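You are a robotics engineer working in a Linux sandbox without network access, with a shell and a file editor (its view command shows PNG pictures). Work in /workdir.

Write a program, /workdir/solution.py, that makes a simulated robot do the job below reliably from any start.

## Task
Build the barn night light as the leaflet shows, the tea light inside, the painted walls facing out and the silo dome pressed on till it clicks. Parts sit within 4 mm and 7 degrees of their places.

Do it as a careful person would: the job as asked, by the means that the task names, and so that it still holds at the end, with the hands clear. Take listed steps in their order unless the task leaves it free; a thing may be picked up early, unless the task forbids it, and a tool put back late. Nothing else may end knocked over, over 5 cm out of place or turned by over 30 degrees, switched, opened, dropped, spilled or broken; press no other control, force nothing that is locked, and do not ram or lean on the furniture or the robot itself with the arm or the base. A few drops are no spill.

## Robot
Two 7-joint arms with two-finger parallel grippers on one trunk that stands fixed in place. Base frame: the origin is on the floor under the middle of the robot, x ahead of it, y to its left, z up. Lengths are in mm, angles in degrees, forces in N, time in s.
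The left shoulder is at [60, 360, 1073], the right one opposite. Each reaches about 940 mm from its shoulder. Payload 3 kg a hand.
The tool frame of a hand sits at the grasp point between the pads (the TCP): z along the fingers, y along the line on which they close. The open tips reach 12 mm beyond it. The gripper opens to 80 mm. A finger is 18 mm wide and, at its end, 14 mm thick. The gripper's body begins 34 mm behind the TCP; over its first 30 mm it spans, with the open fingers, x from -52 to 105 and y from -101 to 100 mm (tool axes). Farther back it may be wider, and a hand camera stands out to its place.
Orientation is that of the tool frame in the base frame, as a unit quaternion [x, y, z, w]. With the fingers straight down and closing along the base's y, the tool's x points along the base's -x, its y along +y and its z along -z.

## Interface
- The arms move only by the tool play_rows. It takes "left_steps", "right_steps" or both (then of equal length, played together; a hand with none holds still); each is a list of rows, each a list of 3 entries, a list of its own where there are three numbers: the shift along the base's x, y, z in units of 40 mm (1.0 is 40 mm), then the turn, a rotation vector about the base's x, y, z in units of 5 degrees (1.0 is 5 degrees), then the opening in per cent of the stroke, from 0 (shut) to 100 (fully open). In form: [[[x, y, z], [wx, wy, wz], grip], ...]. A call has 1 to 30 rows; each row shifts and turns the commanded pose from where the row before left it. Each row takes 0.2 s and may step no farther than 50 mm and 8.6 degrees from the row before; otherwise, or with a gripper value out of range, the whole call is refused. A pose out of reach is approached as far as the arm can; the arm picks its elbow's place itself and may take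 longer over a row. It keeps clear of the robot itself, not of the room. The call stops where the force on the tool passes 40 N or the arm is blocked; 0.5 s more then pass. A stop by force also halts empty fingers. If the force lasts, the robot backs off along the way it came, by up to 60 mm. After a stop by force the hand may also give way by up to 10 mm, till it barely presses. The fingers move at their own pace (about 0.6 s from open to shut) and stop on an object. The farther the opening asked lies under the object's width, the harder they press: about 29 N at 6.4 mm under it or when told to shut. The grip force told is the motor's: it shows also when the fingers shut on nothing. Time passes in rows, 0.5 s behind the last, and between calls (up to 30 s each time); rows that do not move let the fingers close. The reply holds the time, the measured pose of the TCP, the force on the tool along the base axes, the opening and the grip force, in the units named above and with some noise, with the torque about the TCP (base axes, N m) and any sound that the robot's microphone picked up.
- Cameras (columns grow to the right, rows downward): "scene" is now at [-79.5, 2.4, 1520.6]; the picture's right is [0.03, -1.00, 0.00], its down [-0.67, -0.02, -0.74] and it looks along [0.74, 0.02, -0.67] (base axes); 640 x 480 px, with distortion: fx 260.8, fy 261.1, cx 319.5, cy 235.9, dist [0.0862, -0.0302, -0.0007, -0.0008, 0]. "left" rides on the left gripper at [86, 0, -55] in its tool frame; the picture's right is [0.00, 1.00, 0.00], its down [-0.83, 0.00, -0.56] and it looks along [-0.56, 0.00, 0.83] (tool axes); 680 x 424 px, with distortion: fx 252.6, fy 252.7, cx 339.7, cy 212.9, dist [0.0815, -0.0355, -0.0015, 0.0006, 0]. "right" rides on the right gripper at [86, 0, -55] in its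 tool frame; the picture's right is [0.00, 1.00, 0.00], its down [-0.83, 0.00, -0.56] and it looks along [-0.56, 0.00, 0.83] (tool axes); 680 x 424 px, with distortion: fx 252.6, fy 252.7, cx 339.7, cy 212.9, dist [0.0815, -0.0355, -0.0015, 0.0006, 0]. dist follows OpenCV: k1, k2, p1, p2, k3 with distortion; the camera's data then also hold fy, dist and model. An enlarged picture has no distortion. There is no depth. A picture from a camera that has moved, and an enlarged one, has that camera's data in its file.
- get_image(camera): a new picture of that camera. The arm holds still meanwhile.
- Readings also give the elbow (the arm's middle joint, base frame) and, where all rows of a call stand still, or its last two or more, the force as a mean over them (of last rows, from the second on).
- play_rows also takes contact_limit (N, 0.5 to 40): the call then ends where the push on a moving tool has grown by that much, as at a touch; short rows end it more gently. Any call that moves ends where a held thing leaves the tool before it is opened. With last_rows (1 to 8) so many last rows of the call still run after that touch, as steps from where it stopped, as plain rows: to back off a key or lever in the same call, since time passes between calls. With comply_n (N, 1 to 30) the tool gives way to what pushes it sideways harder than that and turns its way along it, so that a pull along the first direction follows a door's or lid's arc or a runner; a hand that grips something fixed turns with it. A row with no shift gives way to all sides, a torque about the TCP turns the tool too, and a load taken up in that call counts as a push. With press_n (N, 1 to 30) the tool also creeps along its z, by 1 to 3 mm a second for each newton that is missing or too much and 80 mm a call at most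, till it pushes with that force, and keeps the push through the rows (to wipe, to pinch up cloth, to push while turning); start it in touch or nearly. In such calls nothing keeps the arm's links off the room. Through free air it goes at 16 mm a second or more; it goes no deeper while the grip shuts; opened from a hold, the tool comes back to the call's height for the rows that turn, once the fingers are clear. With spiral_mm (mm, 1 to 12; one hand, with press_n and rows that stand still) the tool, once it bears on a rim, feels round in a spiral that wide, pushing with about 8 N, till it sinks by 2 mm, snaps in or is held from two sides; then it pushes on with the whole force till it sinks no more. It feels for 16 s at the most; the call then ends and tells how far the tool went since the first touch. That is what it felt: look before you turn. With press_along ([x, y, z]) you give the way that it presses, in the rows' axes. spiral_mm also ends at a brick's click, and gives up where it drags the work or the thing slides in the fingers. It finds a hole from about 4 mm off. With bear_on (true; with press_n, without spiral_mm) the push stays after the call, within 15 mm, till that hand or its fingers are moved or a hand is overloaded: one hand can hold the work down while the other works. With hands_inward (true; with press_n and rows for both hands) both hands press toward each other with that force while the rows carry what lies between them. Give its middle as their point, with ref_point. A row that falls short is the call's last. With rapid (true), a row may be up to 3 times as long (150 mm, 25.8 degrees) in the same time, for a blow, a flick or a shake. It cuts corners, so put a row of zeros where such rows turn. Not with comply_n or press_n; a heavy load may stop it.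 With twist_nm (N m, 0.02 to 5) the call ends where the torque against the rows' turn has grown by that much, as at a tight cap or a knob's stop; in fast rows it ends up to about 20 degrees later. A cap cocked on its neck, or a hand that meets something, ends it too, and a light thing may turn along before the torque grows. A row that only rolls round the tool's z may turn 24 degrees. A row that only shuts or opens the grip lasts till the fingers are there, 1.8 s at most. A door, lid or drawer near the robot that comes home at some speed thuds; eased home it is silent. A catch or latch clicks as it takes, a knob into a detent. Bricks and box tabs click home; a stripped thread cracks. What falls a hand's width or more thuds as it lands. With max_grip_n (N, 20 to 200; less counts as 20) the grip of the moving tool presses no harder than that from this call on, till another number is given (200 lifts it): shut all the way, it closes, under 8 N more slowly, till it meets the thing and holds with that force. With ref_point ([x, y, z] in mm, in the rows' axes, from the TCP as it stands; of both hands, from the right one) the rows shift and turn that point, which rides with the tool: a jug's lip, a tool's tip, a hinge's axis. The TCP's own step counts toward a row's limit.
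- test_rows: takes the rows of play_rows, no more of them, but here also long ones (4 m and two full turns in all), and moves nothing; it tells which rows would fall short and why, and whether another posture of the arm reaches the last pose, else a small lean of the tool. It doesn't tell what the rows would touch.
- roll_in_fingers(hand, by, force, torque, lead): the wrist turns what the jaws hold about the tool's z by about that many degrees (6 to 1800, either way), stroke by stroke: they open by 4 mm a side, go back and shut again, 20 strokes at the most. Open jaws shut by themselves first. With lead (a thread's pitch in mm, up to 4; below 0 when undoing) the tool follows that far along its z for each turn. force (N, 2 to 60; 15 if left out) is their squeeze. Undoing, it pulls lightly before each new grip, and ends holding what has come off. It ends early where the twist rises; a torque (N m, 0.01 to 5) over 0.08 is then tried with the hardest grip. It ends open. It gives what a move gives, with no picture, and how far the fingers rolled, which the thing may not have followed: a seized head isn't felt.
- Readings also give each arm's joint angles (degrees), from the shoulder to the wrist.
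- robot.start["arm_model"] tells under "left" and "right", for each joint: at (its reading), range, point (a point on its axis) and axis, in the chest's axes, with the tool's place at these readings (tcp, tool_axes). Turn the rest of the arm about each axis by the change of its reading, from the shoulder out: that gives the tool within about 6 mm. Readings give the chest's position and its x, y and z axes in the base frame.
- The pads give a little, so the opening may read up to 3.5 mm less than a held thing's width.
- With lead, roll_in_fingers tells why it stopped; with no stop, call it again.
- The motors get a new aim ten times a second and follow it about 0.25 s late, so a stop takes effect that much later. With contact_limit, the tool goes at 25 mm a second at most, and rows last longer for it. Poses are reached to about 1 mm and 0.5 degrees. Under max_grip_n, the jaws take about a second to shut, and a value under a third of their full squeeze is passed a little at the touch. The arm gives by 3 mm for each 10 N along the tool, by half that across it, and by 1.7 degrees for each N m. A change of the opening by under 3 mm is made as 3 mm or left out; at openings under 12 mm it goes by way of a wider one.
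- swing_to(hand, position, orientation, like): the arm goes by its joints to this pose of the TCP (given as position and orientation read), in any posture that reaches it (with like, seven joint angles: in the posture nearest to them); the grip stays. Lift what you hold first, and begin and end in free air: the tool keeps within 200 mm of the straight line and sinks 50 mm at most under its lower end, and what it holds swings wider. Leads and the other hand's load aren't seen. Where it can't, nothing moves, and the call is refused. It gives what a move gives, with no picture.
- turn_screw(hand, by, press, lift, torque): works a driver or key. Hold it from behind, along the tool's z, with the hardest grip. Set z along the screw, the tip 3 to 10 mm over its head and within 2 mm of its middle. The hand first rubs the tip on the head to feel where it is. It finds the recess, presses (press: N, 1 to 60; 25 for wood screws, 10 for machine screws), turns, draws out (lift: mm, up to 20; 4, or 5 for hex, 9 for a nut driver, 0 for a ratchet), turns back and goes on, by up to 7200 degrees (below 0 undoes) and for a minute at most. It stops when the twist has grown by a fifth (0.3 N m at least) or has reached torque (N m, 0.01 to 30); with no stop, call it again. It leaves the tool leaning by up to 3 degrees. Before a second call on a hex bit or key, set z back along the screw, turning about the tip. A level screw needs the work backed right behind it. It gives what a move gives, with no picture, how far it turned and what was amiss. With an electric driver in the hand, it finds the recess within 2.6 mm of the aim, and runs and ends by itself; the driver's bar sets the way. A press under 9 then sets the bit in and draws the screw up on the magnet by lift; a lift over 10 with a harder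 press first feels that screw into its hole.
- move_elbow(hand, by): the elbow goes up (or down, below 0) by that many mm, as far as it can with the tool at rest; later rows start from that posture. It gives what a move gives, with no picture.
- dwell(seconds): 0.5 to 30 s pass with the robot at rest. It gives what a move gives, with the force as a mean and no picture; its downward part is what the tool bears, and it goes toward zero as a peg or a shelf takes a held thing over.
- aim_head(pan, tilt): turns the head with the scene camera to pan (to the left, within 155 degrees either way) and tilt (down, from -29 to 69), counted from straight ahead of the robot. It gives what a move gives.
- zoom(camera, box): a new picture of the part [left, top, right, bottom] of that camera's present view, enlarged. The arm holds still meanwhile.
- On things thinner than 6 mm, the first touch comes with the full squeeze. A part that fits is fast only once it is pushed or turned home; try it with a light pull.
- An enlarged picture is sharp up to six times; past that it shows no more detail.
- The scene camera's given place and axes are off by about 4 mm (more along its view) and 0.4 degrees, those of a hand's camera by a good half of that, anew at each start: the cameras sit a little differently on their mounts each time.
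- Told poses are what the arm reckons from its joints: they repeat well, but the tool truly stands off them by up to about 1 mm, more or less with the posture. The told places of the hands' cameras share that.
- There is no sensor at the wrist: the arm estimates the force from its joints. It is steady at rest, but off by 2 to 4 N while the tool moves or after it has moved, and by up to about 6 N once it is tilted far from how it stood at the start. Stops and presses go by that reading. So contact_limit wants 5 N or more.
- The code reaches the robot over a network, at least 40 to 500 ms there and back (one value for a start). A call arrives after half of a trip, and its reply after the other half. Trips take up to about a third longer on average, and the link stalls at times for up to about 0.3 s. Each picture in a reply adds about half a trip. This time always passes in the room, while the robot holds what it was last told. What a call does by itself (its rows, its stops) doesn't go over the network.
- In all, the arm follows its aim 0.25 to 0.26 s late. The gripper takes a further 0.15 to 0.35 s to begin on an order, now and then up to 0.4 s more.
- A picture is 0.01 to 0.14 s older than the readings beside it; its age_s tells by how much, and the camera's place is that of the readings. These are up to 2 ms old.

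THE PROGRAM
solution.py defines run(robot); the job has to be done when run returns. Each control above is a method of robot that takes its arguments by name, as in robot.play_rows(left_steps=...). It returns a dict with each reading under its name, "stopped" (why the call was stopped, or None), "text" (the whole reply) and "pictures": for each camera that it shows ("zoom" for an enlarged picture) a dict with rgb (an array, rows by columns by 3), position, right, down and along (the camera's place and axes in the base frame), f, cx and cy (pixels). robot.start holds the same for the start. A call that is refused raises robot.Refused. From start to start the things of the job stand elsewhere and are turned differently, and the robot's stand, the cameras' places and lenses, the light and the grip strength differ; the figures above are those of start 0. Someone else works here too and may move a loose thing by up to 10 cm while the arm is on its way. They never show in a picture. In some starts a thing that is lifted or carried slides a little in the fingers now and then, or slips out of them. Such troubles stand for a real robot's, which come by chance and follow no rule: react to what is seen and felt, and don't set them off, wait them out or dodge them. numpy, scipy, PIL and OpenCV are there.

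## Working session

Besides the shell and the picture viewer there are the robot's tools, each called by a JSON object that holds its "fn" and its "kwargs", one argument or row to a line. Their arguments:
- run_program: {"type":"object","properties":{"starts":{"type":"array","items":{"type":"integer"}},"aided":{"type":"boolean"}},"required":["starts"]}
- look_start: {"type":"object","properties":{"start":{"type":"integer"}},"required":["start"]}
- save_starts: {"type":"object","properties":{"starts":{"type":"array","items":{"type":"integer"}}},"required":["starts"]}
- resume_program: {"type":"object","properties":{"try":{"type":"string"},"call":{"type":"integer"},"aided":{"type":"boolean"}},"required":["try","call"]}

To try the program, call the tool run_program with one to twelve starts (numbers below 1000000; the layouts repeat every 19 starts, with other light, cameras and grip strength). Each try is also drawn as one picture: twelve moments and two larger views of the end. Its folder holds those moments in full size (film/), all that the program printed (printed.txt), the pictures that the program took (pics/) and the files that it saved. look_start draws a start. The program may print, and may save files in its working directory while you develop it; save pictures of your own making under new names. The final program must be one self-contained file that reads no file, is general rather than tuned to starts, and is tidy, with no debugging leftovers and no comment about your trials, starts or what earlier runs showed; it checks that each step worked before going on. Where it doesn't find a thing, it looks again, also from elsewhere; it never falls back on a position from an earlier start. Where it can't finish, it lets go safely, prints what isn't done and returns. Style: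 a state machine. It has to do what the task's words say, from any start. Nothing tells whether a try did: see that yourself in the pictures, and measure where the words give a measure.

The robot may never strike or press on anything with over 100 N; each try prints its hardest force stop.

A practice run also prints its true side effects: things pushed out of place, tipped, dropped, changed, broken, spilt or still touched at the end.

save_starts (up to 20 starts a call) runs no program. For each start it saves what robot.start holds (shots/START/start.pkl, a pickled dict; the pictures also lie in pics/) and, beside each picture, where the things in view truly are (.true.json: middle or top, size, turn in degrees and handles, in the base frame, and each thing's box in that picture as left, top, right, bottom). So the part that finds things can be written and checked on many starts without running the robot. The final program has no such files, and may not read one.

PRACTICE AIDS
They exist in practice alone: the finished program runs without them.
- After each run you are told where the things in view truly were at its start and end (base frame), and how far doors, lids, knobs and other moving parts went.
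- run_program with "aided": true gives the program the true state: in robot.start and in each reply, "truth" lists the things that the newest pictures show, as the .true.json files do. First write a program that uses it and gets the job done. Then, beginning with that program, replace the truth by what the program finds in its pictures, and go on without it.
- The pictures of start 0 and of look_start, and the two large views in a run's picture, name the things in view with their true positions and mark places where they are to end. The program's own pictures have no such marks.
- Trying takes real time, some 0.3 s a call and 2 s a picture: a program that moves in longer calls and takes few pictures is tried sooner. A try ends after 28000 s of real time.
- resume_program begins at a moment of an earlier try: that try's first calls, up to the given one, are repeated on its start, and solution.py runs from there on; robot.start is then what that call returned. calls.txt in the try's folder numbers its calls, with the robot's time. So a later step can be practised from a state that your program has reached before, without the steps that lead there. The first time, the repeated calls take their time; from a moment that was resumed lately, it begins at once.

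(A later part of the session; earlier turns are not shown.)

{"fn": "run_program", "kwargs": {
  "starts": [78,79,80,81,82,83,84,85,86,87,88,89],
  "aided": true
}}

```text
start 78: the program ran to its end; ended at 1146 s after 527 calls; force stops 0; side effects: none; picture: runs/030_start78/film.png
truly, at the start (base frame, mm): barn base board middle [764.0, -34.0, 801.0], turned -89.0 degrees; barn gable middle [816.0, 376.0, 802.0], turned -96.0 degrees; barn gable middle [803.0, 248.0, 802.0], turned -96.0 degrees; barn side wall middle [746.0, 382.0, 780.0], turned -96.0 degrees; barn side wall middle [734.0, 255.0, 780.0], turned -96.0 degrees; plywood pine middle [680.0, 425.0, 791.0], turned -96.0 degrees; plywood pine middle [661.0, 226.0, 791.0], turned -96.0 degrees; plywood sunflower middle [673.0, 357.0, 782.0], turned -96.0 degrees; plywood sunflower middle [667.0, 294.0, 782.0], turned -96.0 degrees; picket fence middle [614.0, 413.0, 772.0], turned -96.0 degrees; picket fence middle [598.0, 250.0, 772.0], turned -96.0 degrees; battery tea light middle [607.0, -44.0, 757.0], turned -66.0 degrees; barn roof middle [891.0, -310.0, 777.0], turned -77.0 degrees; cupola middle [632.0, 152.0, 754.0], turned -120.0 degrees; heart finial middle [606.0, 332.0, 768.0], turned -96.0 degrees; silo ring middle [603.0, -171.0, 755.0], turned -66.0 degrees
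truly, at the end (base frame, mm): barn base board middle [644.0, 42.0, 801.0], turned -95.0 degrees; barn gable middle [713.0, 71.0, 806.0], turned 85.0 degrees; barn gable middle [625.0, 79.0, 806.0], turned -95.0 degrees; barn side wall middle [673.0, 119.0, 784.0], turned 175.0 degrees; barn side wall middle [665.0, 31.0, 784.0], turned -5.0 degrees; plywood pine middle [713.0, 164.0, 795.0], turned -95.0 degrees; plywood pine middle [690.0, -97.0, 795.0], turned -95.0 degrees; plywood sunflower middle [644.0, 168.0, 786.0], turned -95.0 degrees; plywood sunflower middle [619.0, -84.0, 786.0], turned -95.0 degrees; picket fence middle [572.0, -26.0, 776.0], turned -95.0 degrees; picket fence middle [589.0, 163.0, 776.0], turned -95.0 degrees; battery tea light middle [670.0, 74.0, 775.0], turned 4.0 degrees; barn roof middle [670.0, 75.0, 848.0], turned -95.0 degrees; cupola middle [670.0, 76.0, 890.0], turned -95.0 degrees; heart finial middle [670.0, 76.0, 914.0], turned -95.0 degrees; silo ring middle [669.0, -39.0, 777.0], turned -26.0 degrees
[527] All parts are on.

start 79: the program ran to its end; ended at 1048 s after 510 calls; force stops 0; side effects: none; picture: runs/030_start79/film.png
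truly, at the start (base frame, mm): barn base board middle [775.0, 23.0, 801.0], turned -97.0 degrees; barn gable middle [859.0, 478.0, 802.0], turned -66.0 degrees; barn gable middle [911.0, 361.0, 802.0], turned -66.0 degrees; barn side wall middle [795.0, 450.0, 780.0], turned -66.0 degrees; barn side wall middle [847.0, 333.0, 780.0], turned -66.0 degrees; plywood pine middle [717.0, 454.0, 791.0], turned -66.0 degrees; plywood pine middle [798.0, 272.0, 791.0], turned -66.0 degrees; plywood sunflower middle [744.0, 392.0, 782.0], turned -66.0 degrees; plywood sunflower middle [770.0, 334.0, 782.0], turned -66.0 degrees; picket fence middle [665.0, 412.0, 772.0], turned -66.0 degrees; picket fence middle [731.0, 262.0, 772.0], turned -66.0 degrees; battery tea light middle [624.0, -102.0, 757.0], turned -78.0 degrees; barn roof middle [845.0, -256.0, 777.0], turned -64.0 degrees; cupola middle [629.0, 34.0, 754.0], turned -81.0 degrees; heart finial middle [698.0, 337.0, 768.0], turned -66.0 degrees; silo ring middle [605.0, -207.0, 755.0], turned -53.0 degrees
truly, at the end (base frame, mm): barn base board middle [692.0, 44.0, 801.0], turned -113.0 degrees; barn gable middle [767.0, 51.0, 806.0], turned 68.0 degrees; barn gable middle [685.0, 85.0, 806.0], turned -113.0 degrees; barn side wall middle [743.0, 109.0, 784.0], turned 157.0 degrees; barn side wall middle [709.0, 28.0, 784.0], turned -23.0 degrees; plywood pine middle [795.0, 140.0, 795.0], turned -113.0 degrees; plywood pine middle [694.0, -101.0, 795.0], turned -113.0 degrees; plywood sunflower middle [730.0, 164.0, 786.0], turned -113.0 degrees; plywood sunflower middle [630.0, -68.0, 786.0], turned -113.0 degrees; picket fence middle [602.0, 1.0, 776.0], turned -113.0 degrees; picket fence middle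 [676.0, 176.0, 776.0], turned -113.0 degrees; battery tea light middle [726.0, 68.0, 775.0], turned -70.0 degrees; barn roof middle [727.0, 68.0, 848.0], turned -113.0 degrees; cupola middle [727.0, 67.0, 890.0], turned -113.0 degrees; heart finial middle [727.0, 67.0, 914.0], turned -113.0 degrees; silo ring middle [692.0, -40.0, 837.0], turned -47.0 degrees
[205] Trouble: the roof is not where it was
[510] All parts are on.

start 80: the program ran to its end; ended at 1178 s after 545 calls; force stops 0; side effects: none; picture: runs/030_start80/film.png
truly, at the start (base frame, mm): barn base board middle [823.0, 68.0, 801.0], turned -66.0 degrees; barn gable middle [908.0, 465.0, 802.0], turned -94.0 degrees; barn gable middle [899.0, 337.0, 802.0], turned -94.0 degrees; barn side wall middle [838.0, 469.0, 780.0], turned -94.0 degrees; barn side wall middle [829.0, 341.0, 780.0], turned -94.0 degrees; plywood pine middle [770.0, 510.0, 791.0], turned -94.0 degrees; plywood pine middle [757.0, 310.0, 791.0], turned -94.0 degrees; plywood sunflower middle [766.0, 442.0, 782.0], turned -94.0 degrees; plywood sunflower middle [762.0, 378.0, 782.0], turned -94.0 degrees; picket fence middle [704.0, 496.0, 772.0], turned -94.0 degrees; picket fence middle [694.0, 332.0, 772.0], turned -94.0 degrees; battery tea light middle [585.0, 25.0, 757.0], turned -89.0 degrees; barn roof middle [846.0, -227.0, 777.0], turned -82.0 degrees; cupola middle [610.0, 216.0, 754.0], turned -95.0 degrees; heart finial middle [699.0, 414.0, 768.0], turned -94.0 degrees; silo ring middle [630.0, -194.0, 755.0], turned -80.0 degrees
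truly, at the end (base frame, mm): barn base board middle [673.0, 116.0, 801.0], turned -85.0 degrees; barn gable middle [736.0, 156.0, 806.0], turned 95.0 degrees; barn gable middle [649.0, 149.0, 806.0], turned -85.0 degrees; barn side wall middle [689.0, 197.0, 784.0], turned -176.0 degrees; barn side wall middle [696.0, 109.0, 784.0], turned 5.0 degrees; plywood pine middle [720.0, 248.0, 795.0], turned -85.0 degrees; plywood pine middle [742.0, -12.0, 795.0], turned -85.0 degrees; plywood sunflower middle [651.0, 240.0, 786.0], turned -85.0 degrees; plywood sunflower middle [670.0, -12.0, 786.0], turned -85.0 degrees; picket fence middle [614.0, 36.0, 776.0], turned -85.0 degrees; picket fence middle [598.0, 225.0, 776.0], turned -85.0 degrees; battery tea light middle [693.0, 152.0, 775.0], turned -9.0 degrees; barn roof middle [693.0, 153.0, 848.0], turned -85.0 degrees; cupola middle [693.0, 152.0, 890.0], turned -86.0 degrees; heart finial middle [692.0, 152.0, 914.0], turned -85.0 degrees; silo ring middle [712.0, 41.0, 777.0], turned -31.0 degrees
[187] Trouble: stopped in row 6 (left hand): the held thing left the tool; the commanded pose is now the measured one
[471] Trouble: stopped in row 6 (left hand): the held thing left the tool; the commanded pose is now the measured one
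[545] All parts are on.

start 81: the program ran to its end; ended at 1129 s after 522 calls; force stops 0; side effects: none; picture: runs/030_start81/film.png
truly, at the start (base frame, mm): barn base board middle [844.0, 82.0, 801.0], turned -106.0 degrees; barn gable middle [809.0, 471.0, 802.0], turned -88.0 degrees; barn gable middle [813.0, 343.0, 802.0], turned -88.0 degrees; barn side wall middle [739.0, 469.0, 780.0], turned -88.0 degrees; barn side wall middle [743.0, 341.0, 780.0], turned -88.0 degrees; plywood pine middle [668.0, 503.0, 791.0], turned -88.0 degrees; plywood pine middle [674.0, 303.0, 791.0], turned -88.0 degrees; plywood sunflower middle [670.0, 435.0, 782.0], turned -88.0 degrees; plywood sunflower middle [672.0, 371.0, 782.0], turned -88.0 degrees; picket fence middle [603.0, 483.0, 772.0], turned -88.0 degrees; picket fence middle [609.0, 319.0, 772.0], turned -88.0 degrees; battery tea light middle [621.0, -29.0, 757.0], turned -118.0 degrees; barn roof middle [896.0, -212.0, 777.0], turned -95.0 degrees; cupola middle [634.0, 151.0, 754.0], turned -102.0 degrees; heart finial middle [606.0, 401.0, 768.0], turned -88.0 degrees; silo ring middle [624.0, -146.0, 755.0], turned -108.0 degrees
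truly, at the end (base frame, mm): barn base board middle [715.0, 99.0, 801.0], turned -112.0 degrees; barn gable middle [789.0, 108.0, 806.0], turned 68.0 degrees; barn gable middle [707.0, 140.0, 806.0], turned -112.0 degrees; barn side wall middle [764.0, 165.0, 784.0], turned 158.0 degrees; barn side wall middle [732.0, 83.0, 784.0], turned -22.0 degrees; plywood pine middle [816.0, 197.0, 795.0], turned -111.0 degrees; plywood pine middle [719.0, -47.0, 795.0], turned -112.0 degrees; plywood sunflower middle [750.0, 220.0, 786.0], turned -112.0 degrees; plywood sunflower middle [655.0, -14.0, 786.0], turned -112.0 degrees; picket fence middle [626.0, 54.0, 776.0], turned -112.0 degrees; picket fence middle [696.0, 230.0, 776.0], turned -112.0 degrees; battery tea light middle [748.0, 123.0, 775.0], turned -50.0 degrees; barn roof middle [749.0, 124.0, 848.0], turned -111.0 degrees; cupola middle [749.0, 123.0, 890.0], turned -112.0 degrees; heart finial middle [749.0, 123.0, 914.0], turned -112.0 degrees; silo ring middle [716.0, 15.0, 837.0], turned -115.0 degrees
[29] Trouble: the tea light is not where it was
[522] All parts are on.

start 82: the program ran to its end; ended at 1037 s after 499 calls; force stops 0; side effects: none; picture: runs/030_start82/film.png
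truly, at the start (base frame, mm): barn base board middle [809.0, 30.0, 801.0], turned -82.0 degrees; barn gable middle [835.0, 425.0, 802.0], turned -89.0 degrees; barn gable middle [837.0, 297.0, 802.0], turned -89.0 degrees; barn side wall middle [765.0, 424.0, 780.0], turned -89.0 degrees; barn side wall middle [767.0, 296.0, 780.0], turned -89.0 degrees; plywood pine middle [694.0, 458.0, 791.0], turned -89.0 degrees; plywood pine middle [698.0, 258.0, 791.0], turned -89.0 degrees; plywood sunflower middle [695.0, 390.0, 782.0], turned -89.0 degrees; plywood sunflower middle [697.0, 326.0, 782.0], turned -89.0 degrees; picket fence middle [629.0, 439.0, 772.0], turned -89.0 degrees; picket fence middle [633.0, 275.0, 772.0], turned -89.0 degrees; battery tea light middle [645.0, -113.0, 757.0], turned -95.0 degrees; barn roof middle [865.0, -289.0, 777.0], turned -94.0 degrees; cupola middle [650.0, 107.0, 754.0], turned -69.0 degrees; heart finial middle [631.0, 357.0, 768.0], turned -89.0 degrees; silo ring middle [602.0, -190.0, 755.0], turned -123.0 degrees
truly, at the end (base frame, mm): barn base board middle [651.0, 72.0, 801.0], turned -89.0 degrees; barn gable middle [717.0, 109.0, 806.0], turned 91.0 degrees; barn gable middle [628.0, 107.0, 806.0], turned -89.0 degrees; barn side wall middle [672.0, 152.0, 784.0], turned -179.0 degrees; barn side wall middle [674.0, 64.0, 784.0], turned 1.0 degrees; plywood pine middle [707.0, 202.0, 795.0], turned -89.0 degrees; plywood pine middle [712.0, -61.0, 795.0], turned -89.0 degrees; plywood sunflower middle [637.0, 197.0, 786.0], turned -88.0 degrees; plywood sunflower middle [640.0, -56.0, 786.0], turned -89.0 degrees; picket fence middle [587.0, -4.0, 776.0], turned -89.0 degrees; picket fence middle [583.0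, 186.0, 776.0], turned -89.0 degrees; battery tea light middle [674.0, 107.0, 775.0], turned -124.0 degrees; barn roof middle [673.0, 108.0, 848.0], turned -89.0 degrees; cupola middle [673.0, 108.0, 890.0], turned -89.0 degrees; heart finial middle [673.0, 108.0, 914.0], turned -89.0 degrees; silo ring middle [685.0, -5.0, 777.0], turned -122.0 degrees
[90] Trouble: the cupola faces another way
[499] All parts are on.

start 83: the program ran to its end; ended at 3074 s after 1146 calls; force stops 0; side effects: none; picture: runs/030_start83/film.png
truly, at the start (base frame, mm): barn base board middle [811.0, -53.0, 801.0], turned -99.0 degrees; barn gable middle [848.0, 334.0, 802.0], turned -99.0 degrees; barn gable middle [828.0, 208.0, 802.0], turned -99.0 degrees; barn side wall middle [779.0, 345.0, 780.0], turned -99.0 degrees; barn side wall middle [758.0, 219.0, 780.0], turned -99.0 degrees; plywood pine middle [716.0, 392.0, 791.0], turned -99.0 degrees; plywood pine middle [684.0, 195.0, 791.0], turned -99.0 degrees; plywood sunflower middle [705.0, 325.0, 782.0], turned -99.0 degrees; plywood sunflower middle [694.0, 262.0, 782.0], turned -99.0 degrees; picket fence middle [649.0, 385.0, 772.0], turned -99.0 degrees; picket fence middle [622.0, 223.0, 772.0], turned -99.0 degrees; battery tea light middle [655.0, -92.0, 757.0], turned -64.0 degrees; barn roof middle [822.0, -310.0, 777.0], turned -101.0 degrees; cupola middle [687.0, 123.0, 754.0], turned -95.0 degrees; heart finial middle [635.0, 304.0, 768.0], turned -99.0 degrees; silo ring middle [627.0, -263.0, 755.0], turned -111.0 degrees
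truly, at the end (base frame, mm): barn base board middle [633.0, 18.0, 801.0], turned -100.0 degrees; barn gable middle [704.0, 41.0, 806.0], turned 80.0 degrees; barn gable middle [617.0, 56.0, 806.0], turned -100.0 degrees; barn side wall middle [668.0, 92.0, 784.0], turned 170.0 degrees; barn side wall middle [653.0, 5.0, 784.0], turned -10.0 degrees; plywood pine middle [712.0, 134.0, 795.0], turned -100.0 degrees; plywood pine middle [667.0, -124.0, 795.0], turned -100.0 degrees; plywood sunflower middle [642.0, 143.0, 786.0], turned -100.0 degrees; plywood sunflower middle [596.0, -106.0, 786.0], turned -100.0 degrees; picket fence middle [555.0, -44.0, 776.0], turned -100.0 degrees; picket fence middle [587.0, 142.0, 776.0], turned -100.0 degrees; battery tea light middle [660.0, 48.0, 775.0], turned -104.0 degrees; barn roof middle [661.0, 49.0, 848.0], turned -100.0 degrees; cupola middle [661.0, 49.0, 890.0], turned -100.0 degrees; heart finial middle [661.0, 49.0, 914.0], turned -100.0 degrees; silo ring middle [651.0, -64.0, 777.0], turned -76.0 degrees
[142] Trouble: stopped in row 6 (left hand): the held thing left the tool; the commanded pose is now the measured one
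[264] Trouble: cannot find the back gable
[442] Trouble: the fingers met something at the right wall
[464] Trouble: stopped in row 3 (left hand): the held thing left the tool; the commanded pose is now the measured one
[487] Trouble: stopped in row 13 (left hand): the held thing left the tool; the commanded pose is now the measured one
[592] Trouble: stopped in row 6 (right hand): the held thing left the tool; the commanded pose is now the measured one
[736] Trouble: stopped in row 5 (right hand): the held thing left the tool; the commanded pose is now the measured one
[827] Trouble: the dome does not go in
[893] Trouble: the dome does not go in
[959] Trouble: the dome does not go in
[1146] All parts are on.

start 84: the program ran to its end; ended at 1190 s after 538 calls; force stops 0; side effects: none; picture: runs/030_start84/film.png
truly, at the start (base frame, mm): barn base board middle [775.0, 13.0, 801.0], turned -90.0 degrees; barn gable middle [904.0, 429.0, 802.0], turned -98.0 degrees; barn gable middle [887.0, 302.0, 802.0], turned -98.0 degrees; barn side wall middle [835.0, 438.0, 780.0], turned -98.0 degrees; barn side wall middle [818.0, 311.0, 780.0], turned -98.0 degrees; plywood pine middle [770.0, 483.0, 791.0], turned -98.0 degrees; plywood pine middle [744.0, 285.0, 791.0], turned -98.0 degrees; plywood sunflower middle [761.0, 415.0, 782.0], turned -98.0 degrees; plywood sunflower middle [753.0, 352.0, 782.0], turned -98.0 degrees; picket fence middle [703.0, 473.0, 772.0], turned -98.0 degrees; picket fence middle [682.0, 311.0, 772.0], turned -98.0 degrees; battery tea light middle [597.0, 17.0, 757.0], turned -110.0 degrees; barn roof middle [894.0, -254.0, 777.0], turned -65.0 degrees; cupola middle [641.0, 139.0, 754.0], turned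 -100.0 degrees; heart finial middle [693.0, 392.0, 768.0], turned -98.0 degrees; silo ring middle [615.0, -130.0, 755.0], turned -79.0 degrees
truly, at the end (base frame, mm): barn base board middle [682.0, 72.0, 801.0], turned -101.0 degrees; barn gable middle [753.0, 93.0, 806.0], turned 78.0 degrees; barn gable middle [667.0, 110.0, 806.0], turned -101.0 degrees; barn side wall middle [719.0, 145.0, 784.0], turned 168.0 degrees; barn side wall middle [701.0, 59.0, 784.0], turned -11.0 degrees; plywood pine middle [764.0, 186.0, 795.0], turned -101.0 degrees; plywood pine middle [712.0, -71.0, 795.0], turned -101.0 degrees; plywood sunflower middle [695.0, 197.0, 786.0], turned -101.0 degrees; plywood sunflower middle [643.0, -51.0, 786.0], turned -101.0 degrees; picket fence middle [602.0, 11.0, 776.0], turned -101.0 degrees; picket fence middle [639.0, 197.0, 776.0], turned -102.0 degrees; battery tea light middle [711.0, 101.0, 775.0], turned -31.0 degrees; barn roof middle [710.0, 102.0, 848.0], turned -101.0 degrees; cupola middle [710.0, 101.0, 890.0], turned -101.0 degrees; heart finial middle [709.0, 101.0, 914.0], turned -101.0 degrees; silo ring middle [698.0, -11.0, 777.0], turned -46.0 degrees
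[257] Trouble: the cupola has moved
[538] All parts are on.

start 85: the program ran to its end; ended at 1211 s after 511 calls; force stops 0; side effects: none; picture: runs/030_start85/film.png
truly, at the start (base frame, mm): barn base board middle [780.0, -14.0, 801.0], turned -92.0 degrees; barn gable middle [970.0, 350.0, 802.0], turned -106.0 degrees; barn gable middle [935.0, 227.0, 802.0], turned -106.0 degrees; barn side wall middle [903.0, 370.0, 780.0], turned -106.0 degrees; barn side wall middle [867.0, 247.0, 780.0], turned -106.0 degrees; plywood pine middle [846.0, 424.0, 791.0], turned -106.0 degrees; plywood pine middle [790.0, 232.0, 791.0], turned -106.0 degrees; plywood sunflower middle [827.0, 358.0, 782.0], turned -106.0 degrees; plywood sunflower middle [809.0, 297.0, 782.0], turned -106.0 degrees; picket fence middle [778.0, 424.0, 772.0], turned -106.0 degrees; picket fence middle [733.0, 267.0, 772.0], turned -106.0 degrees; battery tea light middle [625.0, -63.0, 757.0], turned -123.0 degrees; barn roof middle [862.0, -284.0, 777.0], turned -105.0 degrees; cupola middle [633.0, 31.0, 754.0], turned -91.0 degrees; heart finial middle [755.0, 346.0, 768.0], turned -106.0 degrees; silo ring middle [621.0, -217.0, 755.0], turned -62.0 degrees
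truly, at the end (base frame, mm): barn base board middle [661.0, 45.0, 801.0], turned -101.0 degrees; barn gable middle [732.0, 67.0, 806.0], turned 79.0 degrees; barn gable middle [646.0, 84.0, 806.0], turned -101.0 degrees; barn side wall middle [697.0, 119.0, 784.0], turned 169.0 degrees; barn side wall middle [680.0, 32.0, 784.0], turned -11.0 degrees; plywood pine middle [742.0, 160.0, 795.0], turned -101.0 degrees; plywood pine middle [692.0, -97.0, 795.0], turned -101.0 degrees; plywood sunflower middle [673.0, 170.0, 786.0], turned -101.0 degrees; plywood sunflower middle [623.0, -78.0, 786.0], turned -101.0 degrees; picket fence middle [582.0, -16.0, 776.0], turned -101.0 degrees; picket fence middle [618.0, 171.0, 776.0], turned -101.0 degrees; battery tea light middle [690.0, 75.0, 775.0], turned 166.0 degrees; barn roof middle [689.0, 75.0, 848.0], turned -101.0 degrees; cupola middle [690.0, 76.0, 890.0], turned -101.0 degrees; heart finial middle [690.0, 76.0, 914.0], turned -101.0 degrees; silo ring middle [677.0, -37.0, 837.0], turned -42.0 degrees
[511] All parts are on.

start 86: the program ran to its end; ended at 1073 s after 529 calls; force stops 0; side effects: none; picture: runs/030_start86/film.png
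truly, at the start (base frame, mm): barn base board middle [811.0, -72.0, 801.0], turned -114.0 degrees; barn gable middle [856.0, 317.0, 802.0], turned -97.0 degrees; barn gable middle [840.0, 190.0, 802.0], turned -97.0 degrees; barn side wall middle [787.0, 325.0, 780.0], turned -97.0 degrees; barn side wall middle [771.0, 198.0, 780.0], turned -97.0 degrees; plywood pine middle [722.0, 370.0, 791.0], turned -97.0 degrees; plywood pine middle [697.0, 171.0, 791.0], turned -97.0 degrees; plywood sunflower middle [713.0, 302.0, 782.0], turned -97.0 degrees; plywood sunflower middle [705.0, 239.0, 782.0], turned -97.0 degrees; picket fence middle [655.0, 360.0, 772.0], turned -97.0 degrees; picket fence middle [635.0, 197.0, 772.0], turned -97.0 degrees; battery tea light middle [593.0, -116.0, 757.0], turned -98.0 degrees; barn roof middle [817.0, -379.0, 777.0], turned -95.0 degrees; cupola middle [610.0, -59.0, 754.0], turned -117.0 degrees; heart finial middle [645.0, 279.0, 768.0], turned -97.0 degrees; silo ring middle [593.0, -236.0, 755.0], turned -86.0 degrees
truly, at the end (base frame, mm): barn base board middle [660.0, -24.0, 801.0], turned -122.0 degrees; barn gable middle [735.0, -30.0, 806.0], turned 58.0 degrees; barn gable middle [660.0, 17.0, 806.0], turned -122.0 degrees; barn side wall middle [720.0, 31.0, 784.0], turned 148.0 degrees; barn side wall middle [674.0, -44.0, 784.0], turned -32.0 degrees; plywood pine middle [777.0, 54.0, 795.0], turned -122.0 degrees; plywood pine middle [638.0, -168.0, 795.0], turned -122.0 degrees; plywood sunflower middle [716.0, 88.0, 786.0], turned -122.0 degrees; plywood sunflower middle [580.0, -125.0, 786.0], turned -122.0 degrees; picket fence middle [564.0, -53.0, 776.0], turned -122.0 degrees; picket fence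 middle [665.0, 108.0, 776.0], turned -122.0 degrees; battery tea light middle [697.0, -7.0, 775.0], turned 171.0 degrees; barn roof middle [698.0, -7.0, 848.0], turned -122.0 degrees; cupola middle [698.0, -6.0, 890.0], turned -123.0 degrees; heart finial middle [698.0, -6.0, 914.0], turned -123.0 degrees; silo ring middle [646.0, -107.0, 777.0], turned -75.0 degrees
[529] All parts are on.

start 87: the program ran to its end; ended at 1202 s after 528 calls; force stops 0; side effects: none; picture: runs/030_start87/film.png
truly, at the start (base frame, mm): barn base board middle [783.0, 52.0, 801.0], turned -78.0 degrees; barn gable middle [818.0, 432.0, 802.0], turned -101.0 degrees; barn gable middle [794.0, 307.0, 802.0], turned -101.0 degrees; barn side wall middle [750.0, 446.0, 780.0], turned -101.0 degrees; barn side wall middle [725.0, 320.0, 780.0], turned -101.0 degrees; plywood pine middle [688.0, 495.0, 791.0], turned -101.0 degrees; plywood pine middle [649.0, 298.0, 791.0], turned -101.0 degrees; plywood sunflower middle [675.0, 428.0, 782.0], turned -101.0 degrees; plywood sunflower middle [663.0, 365.0, 782.0], turned -101.0 degrees; picket fence middle [621.0, 489.0, 772.0], turned -101.0 degrees; picket fence middle [589.0, 329.0, 772.0], turned -101.0 degrees; battery tea light middle [611.0, 11.0, 757.0], turned -97.0 degrees; barn roof middle [926.0, -205.0, 777.0], turned -100.0 degrees; cupola middle [592.0, 86.0, 754.0], turned -90.0 degrees; heart finial middle [605.0, 409.0, 768.0], turned -101.0 degrees; silo ring middle [593.0, -165.0, 755.0], turned -122.0 degrees
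truly, at the end (base frame, mm): barn base board middle [668.0, 93.0, 801.0], turned -91.0 degrees; barn gable middle [734.0, 127.0, 806.0], turned 89.0 degrees; barn gable middle [646.0, 128.0, 806.0], turned -90.0 degrees; barn side wall middle [691.0, 172.0, 784.0], turned 179.0 degrees; barn side wall middle [690.0, 84.0, 784.0], turned -1.0 degrees; plywood pine middle [728.0, 220.0, 795.0], turned -91.0 degrees; plywood pine middle [724.0, -42.0, 795.0], turned -90.0 degrees; plywood sunflower middle [657.0, 218.0, 786.0], turned -91.0 degrees; plywood sunflower middle [653.0, -35.0, 786.0], turned -91.0 degrees; picket fence middle [601.0, 19.0, 776.0], turned -91.0 degrees; picket fence middle [603.0, 209.0, 776.0], turned -90.0 degrees; battery tea light middle [691.0, 127.0, 775.0], turned -98.0 degrees; barn roof middle [691.0, 128.0, 848.0], turned -91.0 degrees; cupola middle [691.0, 127.0, 890.0], turned -91.0 degrees; heart finial middle [691.0, 127.0, 914.0], turned -90.0 degrees; silo ring middle [699.0, 14.0, 837.0], turned -108.0 degrees
[243] Trouble: the cupola is not where it was
[528] All parts are on.

start 88: the program ran to its end; ended at 1176 s after 530 calls; force stops 0; side effects: none; picture: runs/030_start88/film.png
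truly, at the start (base frame, mm): barn base board middle [788.0, 106.0, 801.0], turned -79.0 degrees; barn gable middle [884.0, 525.0, 802.0], turned -87.0 degrees; barn gable middle [891.0, 397.0, 802.0], turned -87.0 degrees; barn side wall middle [814.0, 521.0, 780.0], turned -87.0 degrees; barn side wall middle [821.0, 393.0, 780.0], turned -87.0 degrees; plywood pine middle [742.0, 553.0, 791.0], turned -87.0 degrees; plywood pine middle [753.0, 353.0, 791.0], turned -87.0 degrees; plywood sunflower middle [746.0, 485.0, 782.0], turned -87.0 degrees; plywood sunflower middle [749.0, 421.0, 782.0], turned -87.0 degrees; picket fence middle [678.0, 532.0, 772.0], turned -87.0 degrees; picket fence middle [687.0, 368.0, 772.0], turned -87.0 degrees; battery tea light middle [625.0, 65.0, 757.0], turned -119.0 degrees; barn roof middle [886.0, -157.0, 777.0], turned -44.0 degrees; cupola middle [628.0, 138.0, 754.0], turned -85.0 degrees; heart finial middle [682.0, 450.0, 768.0], turned -87.0 degrees; silo ring middle [652.0, -20.0, 755.0], turned -64.0 degrees
truly, at the end (base frame, mm): barn base board middle [688.0, 129.0, 801.0], turned -90.0 degrees; barn gable middle [754.0, 163.0, 806.0], turned 90.0 degrees; barn gable middle [666.0, 164.0, 806.0], turned -90.0 degrees; barn side wall middle [710.0, 208.0, 784.0], turned 179.0 degrees; barn side wall middle [710.0, 120.0, 784.0], turned -1.0 degrees; plywood pine middle [747.0, 257.0, 795.0], turned -90.0 degrees; plywood pine middle [745.0, -5.0, 795.0], turned -90.0 degrees; plywood sunflower middle [677.0, 254.0, 786.0], turned -90.0 degrees; plywood sunflower middle [674.0, 1.0, 786.0], turned -90.0 degrees; picket fence middle [622.0, 54.0, 776.0], turned -90.0 degrees; picket fence middle [623.0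, 244.0, 776.0], turned -91.0 degrees; battery tea light middle [711.0, 163.0, 775.0], turned -120.0 degrees; barn roof middle [711.0, 164.0, 848.0], turned -90.0 degrees; cupola middle [711.0, 163.0, 890.0], turned -90.0 degrees; heart finial middle [711.0, 163.0, 914.0], turned -90.0 degrees; silo ring middle [720.0, 51.0, 777.0], turned -34.0 degrees
[530] All parts are on.

start 89: the program ran to its end; ended at 1196 s after 493 calls; force stops 0; side effects: none; picture: runs/030_start89/film.png
truly, at the start (base frame, mm): barn base board middle [766.0, 22.0, 801.0], turned -83.0 degrees; barn gable middle [810.0, 443.0, 802.0], turned -84.0 degrees; barn gable middle [823.0, 316.0, 802.0], turned -84.0 degrees; barn side wall middle [740.0, 436.0, 780.0], turned -84.0 degrees; barn side wall middle [754.0, 309.0, 780.0], turned -84.0 degrees; plywood pine middle [667.0, 464.0, 791.0], turned -84.0 degrees; plywood pine middle [688.0, 265.0, 791.0], turned -84.0 degrees; plywood sunflower middle [674.0, 397.0, 782.0], turned -84.0 degrees; plywood sunflower middle [681.0, 333.0, 782.0], turned -84.0 degrees; picket fence middle [604.0, 440.0, 772.0], turned -84.0 degrees; picket fence middle [621.0, 276.0, 772.0], turned -84.0 degrees; battery tea light middle [616.0, -67.0, 757.0], turned -101.0 degrees; barn roof middle [838.0, -240.0, 777.0], turned -107.0 degrees; cupola middle [589.0, 122.0, 754.0], turned -116.0 degrees; heart finial middle [613.0, 358.0, 768.0], turned -84.0 degrees; silo ring middle [581.0, -178.0, 755.0], turned -64.0 degrees
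truly, at the end (base frame, mm): barn base board middle [656.0, 68.0, 801.0], turned -93.0 degrees; barn gable middle [724.0, 100.0, 806.0], turned 87.0 degrees; barn gable middle [636.0, 104.0, 806.0], turned -93.0 degrees; barn side wall middle [683.0, 146.0, 784.0], turned 177.0 degrees; barn side wall middle [678.0, 58.0, 784.0], turned -3.0 degrees; plywood pine middle [720.0, 193.0, 795.0], turned -93.0 degrees; plywood pine middle [708.0, -69.0, 795.0], turned -93.0 degrees; plywood sunflower middle [651.0, 193.0, 786.0], turned -93.0 degrees; plywood sunflower middle [636.0, -59.0, 786.0], turned -93.0 degrees; picket fence middle [587.0, -4.0, 776.0], turned -93.0 degrees; picket fence middle [596.0, 186.0, 776.0], turned -93.0 degrees; battery tea light middle [680.0, 101.0, 775.0], turned -104.0 degrees; barn roof middle [681.0, 102.0, 848.0], turned -93.0 degrees; cupola middle [681.0, 102.0, 890.0], turned -93.0 degrees; heart finial middle [681.0, 102.0, 914.0], turned -93.0 degrees; silo ring middle [685.0, -12.0, 777.0], turned -67.0 degrees
[493] All parts are on.
```

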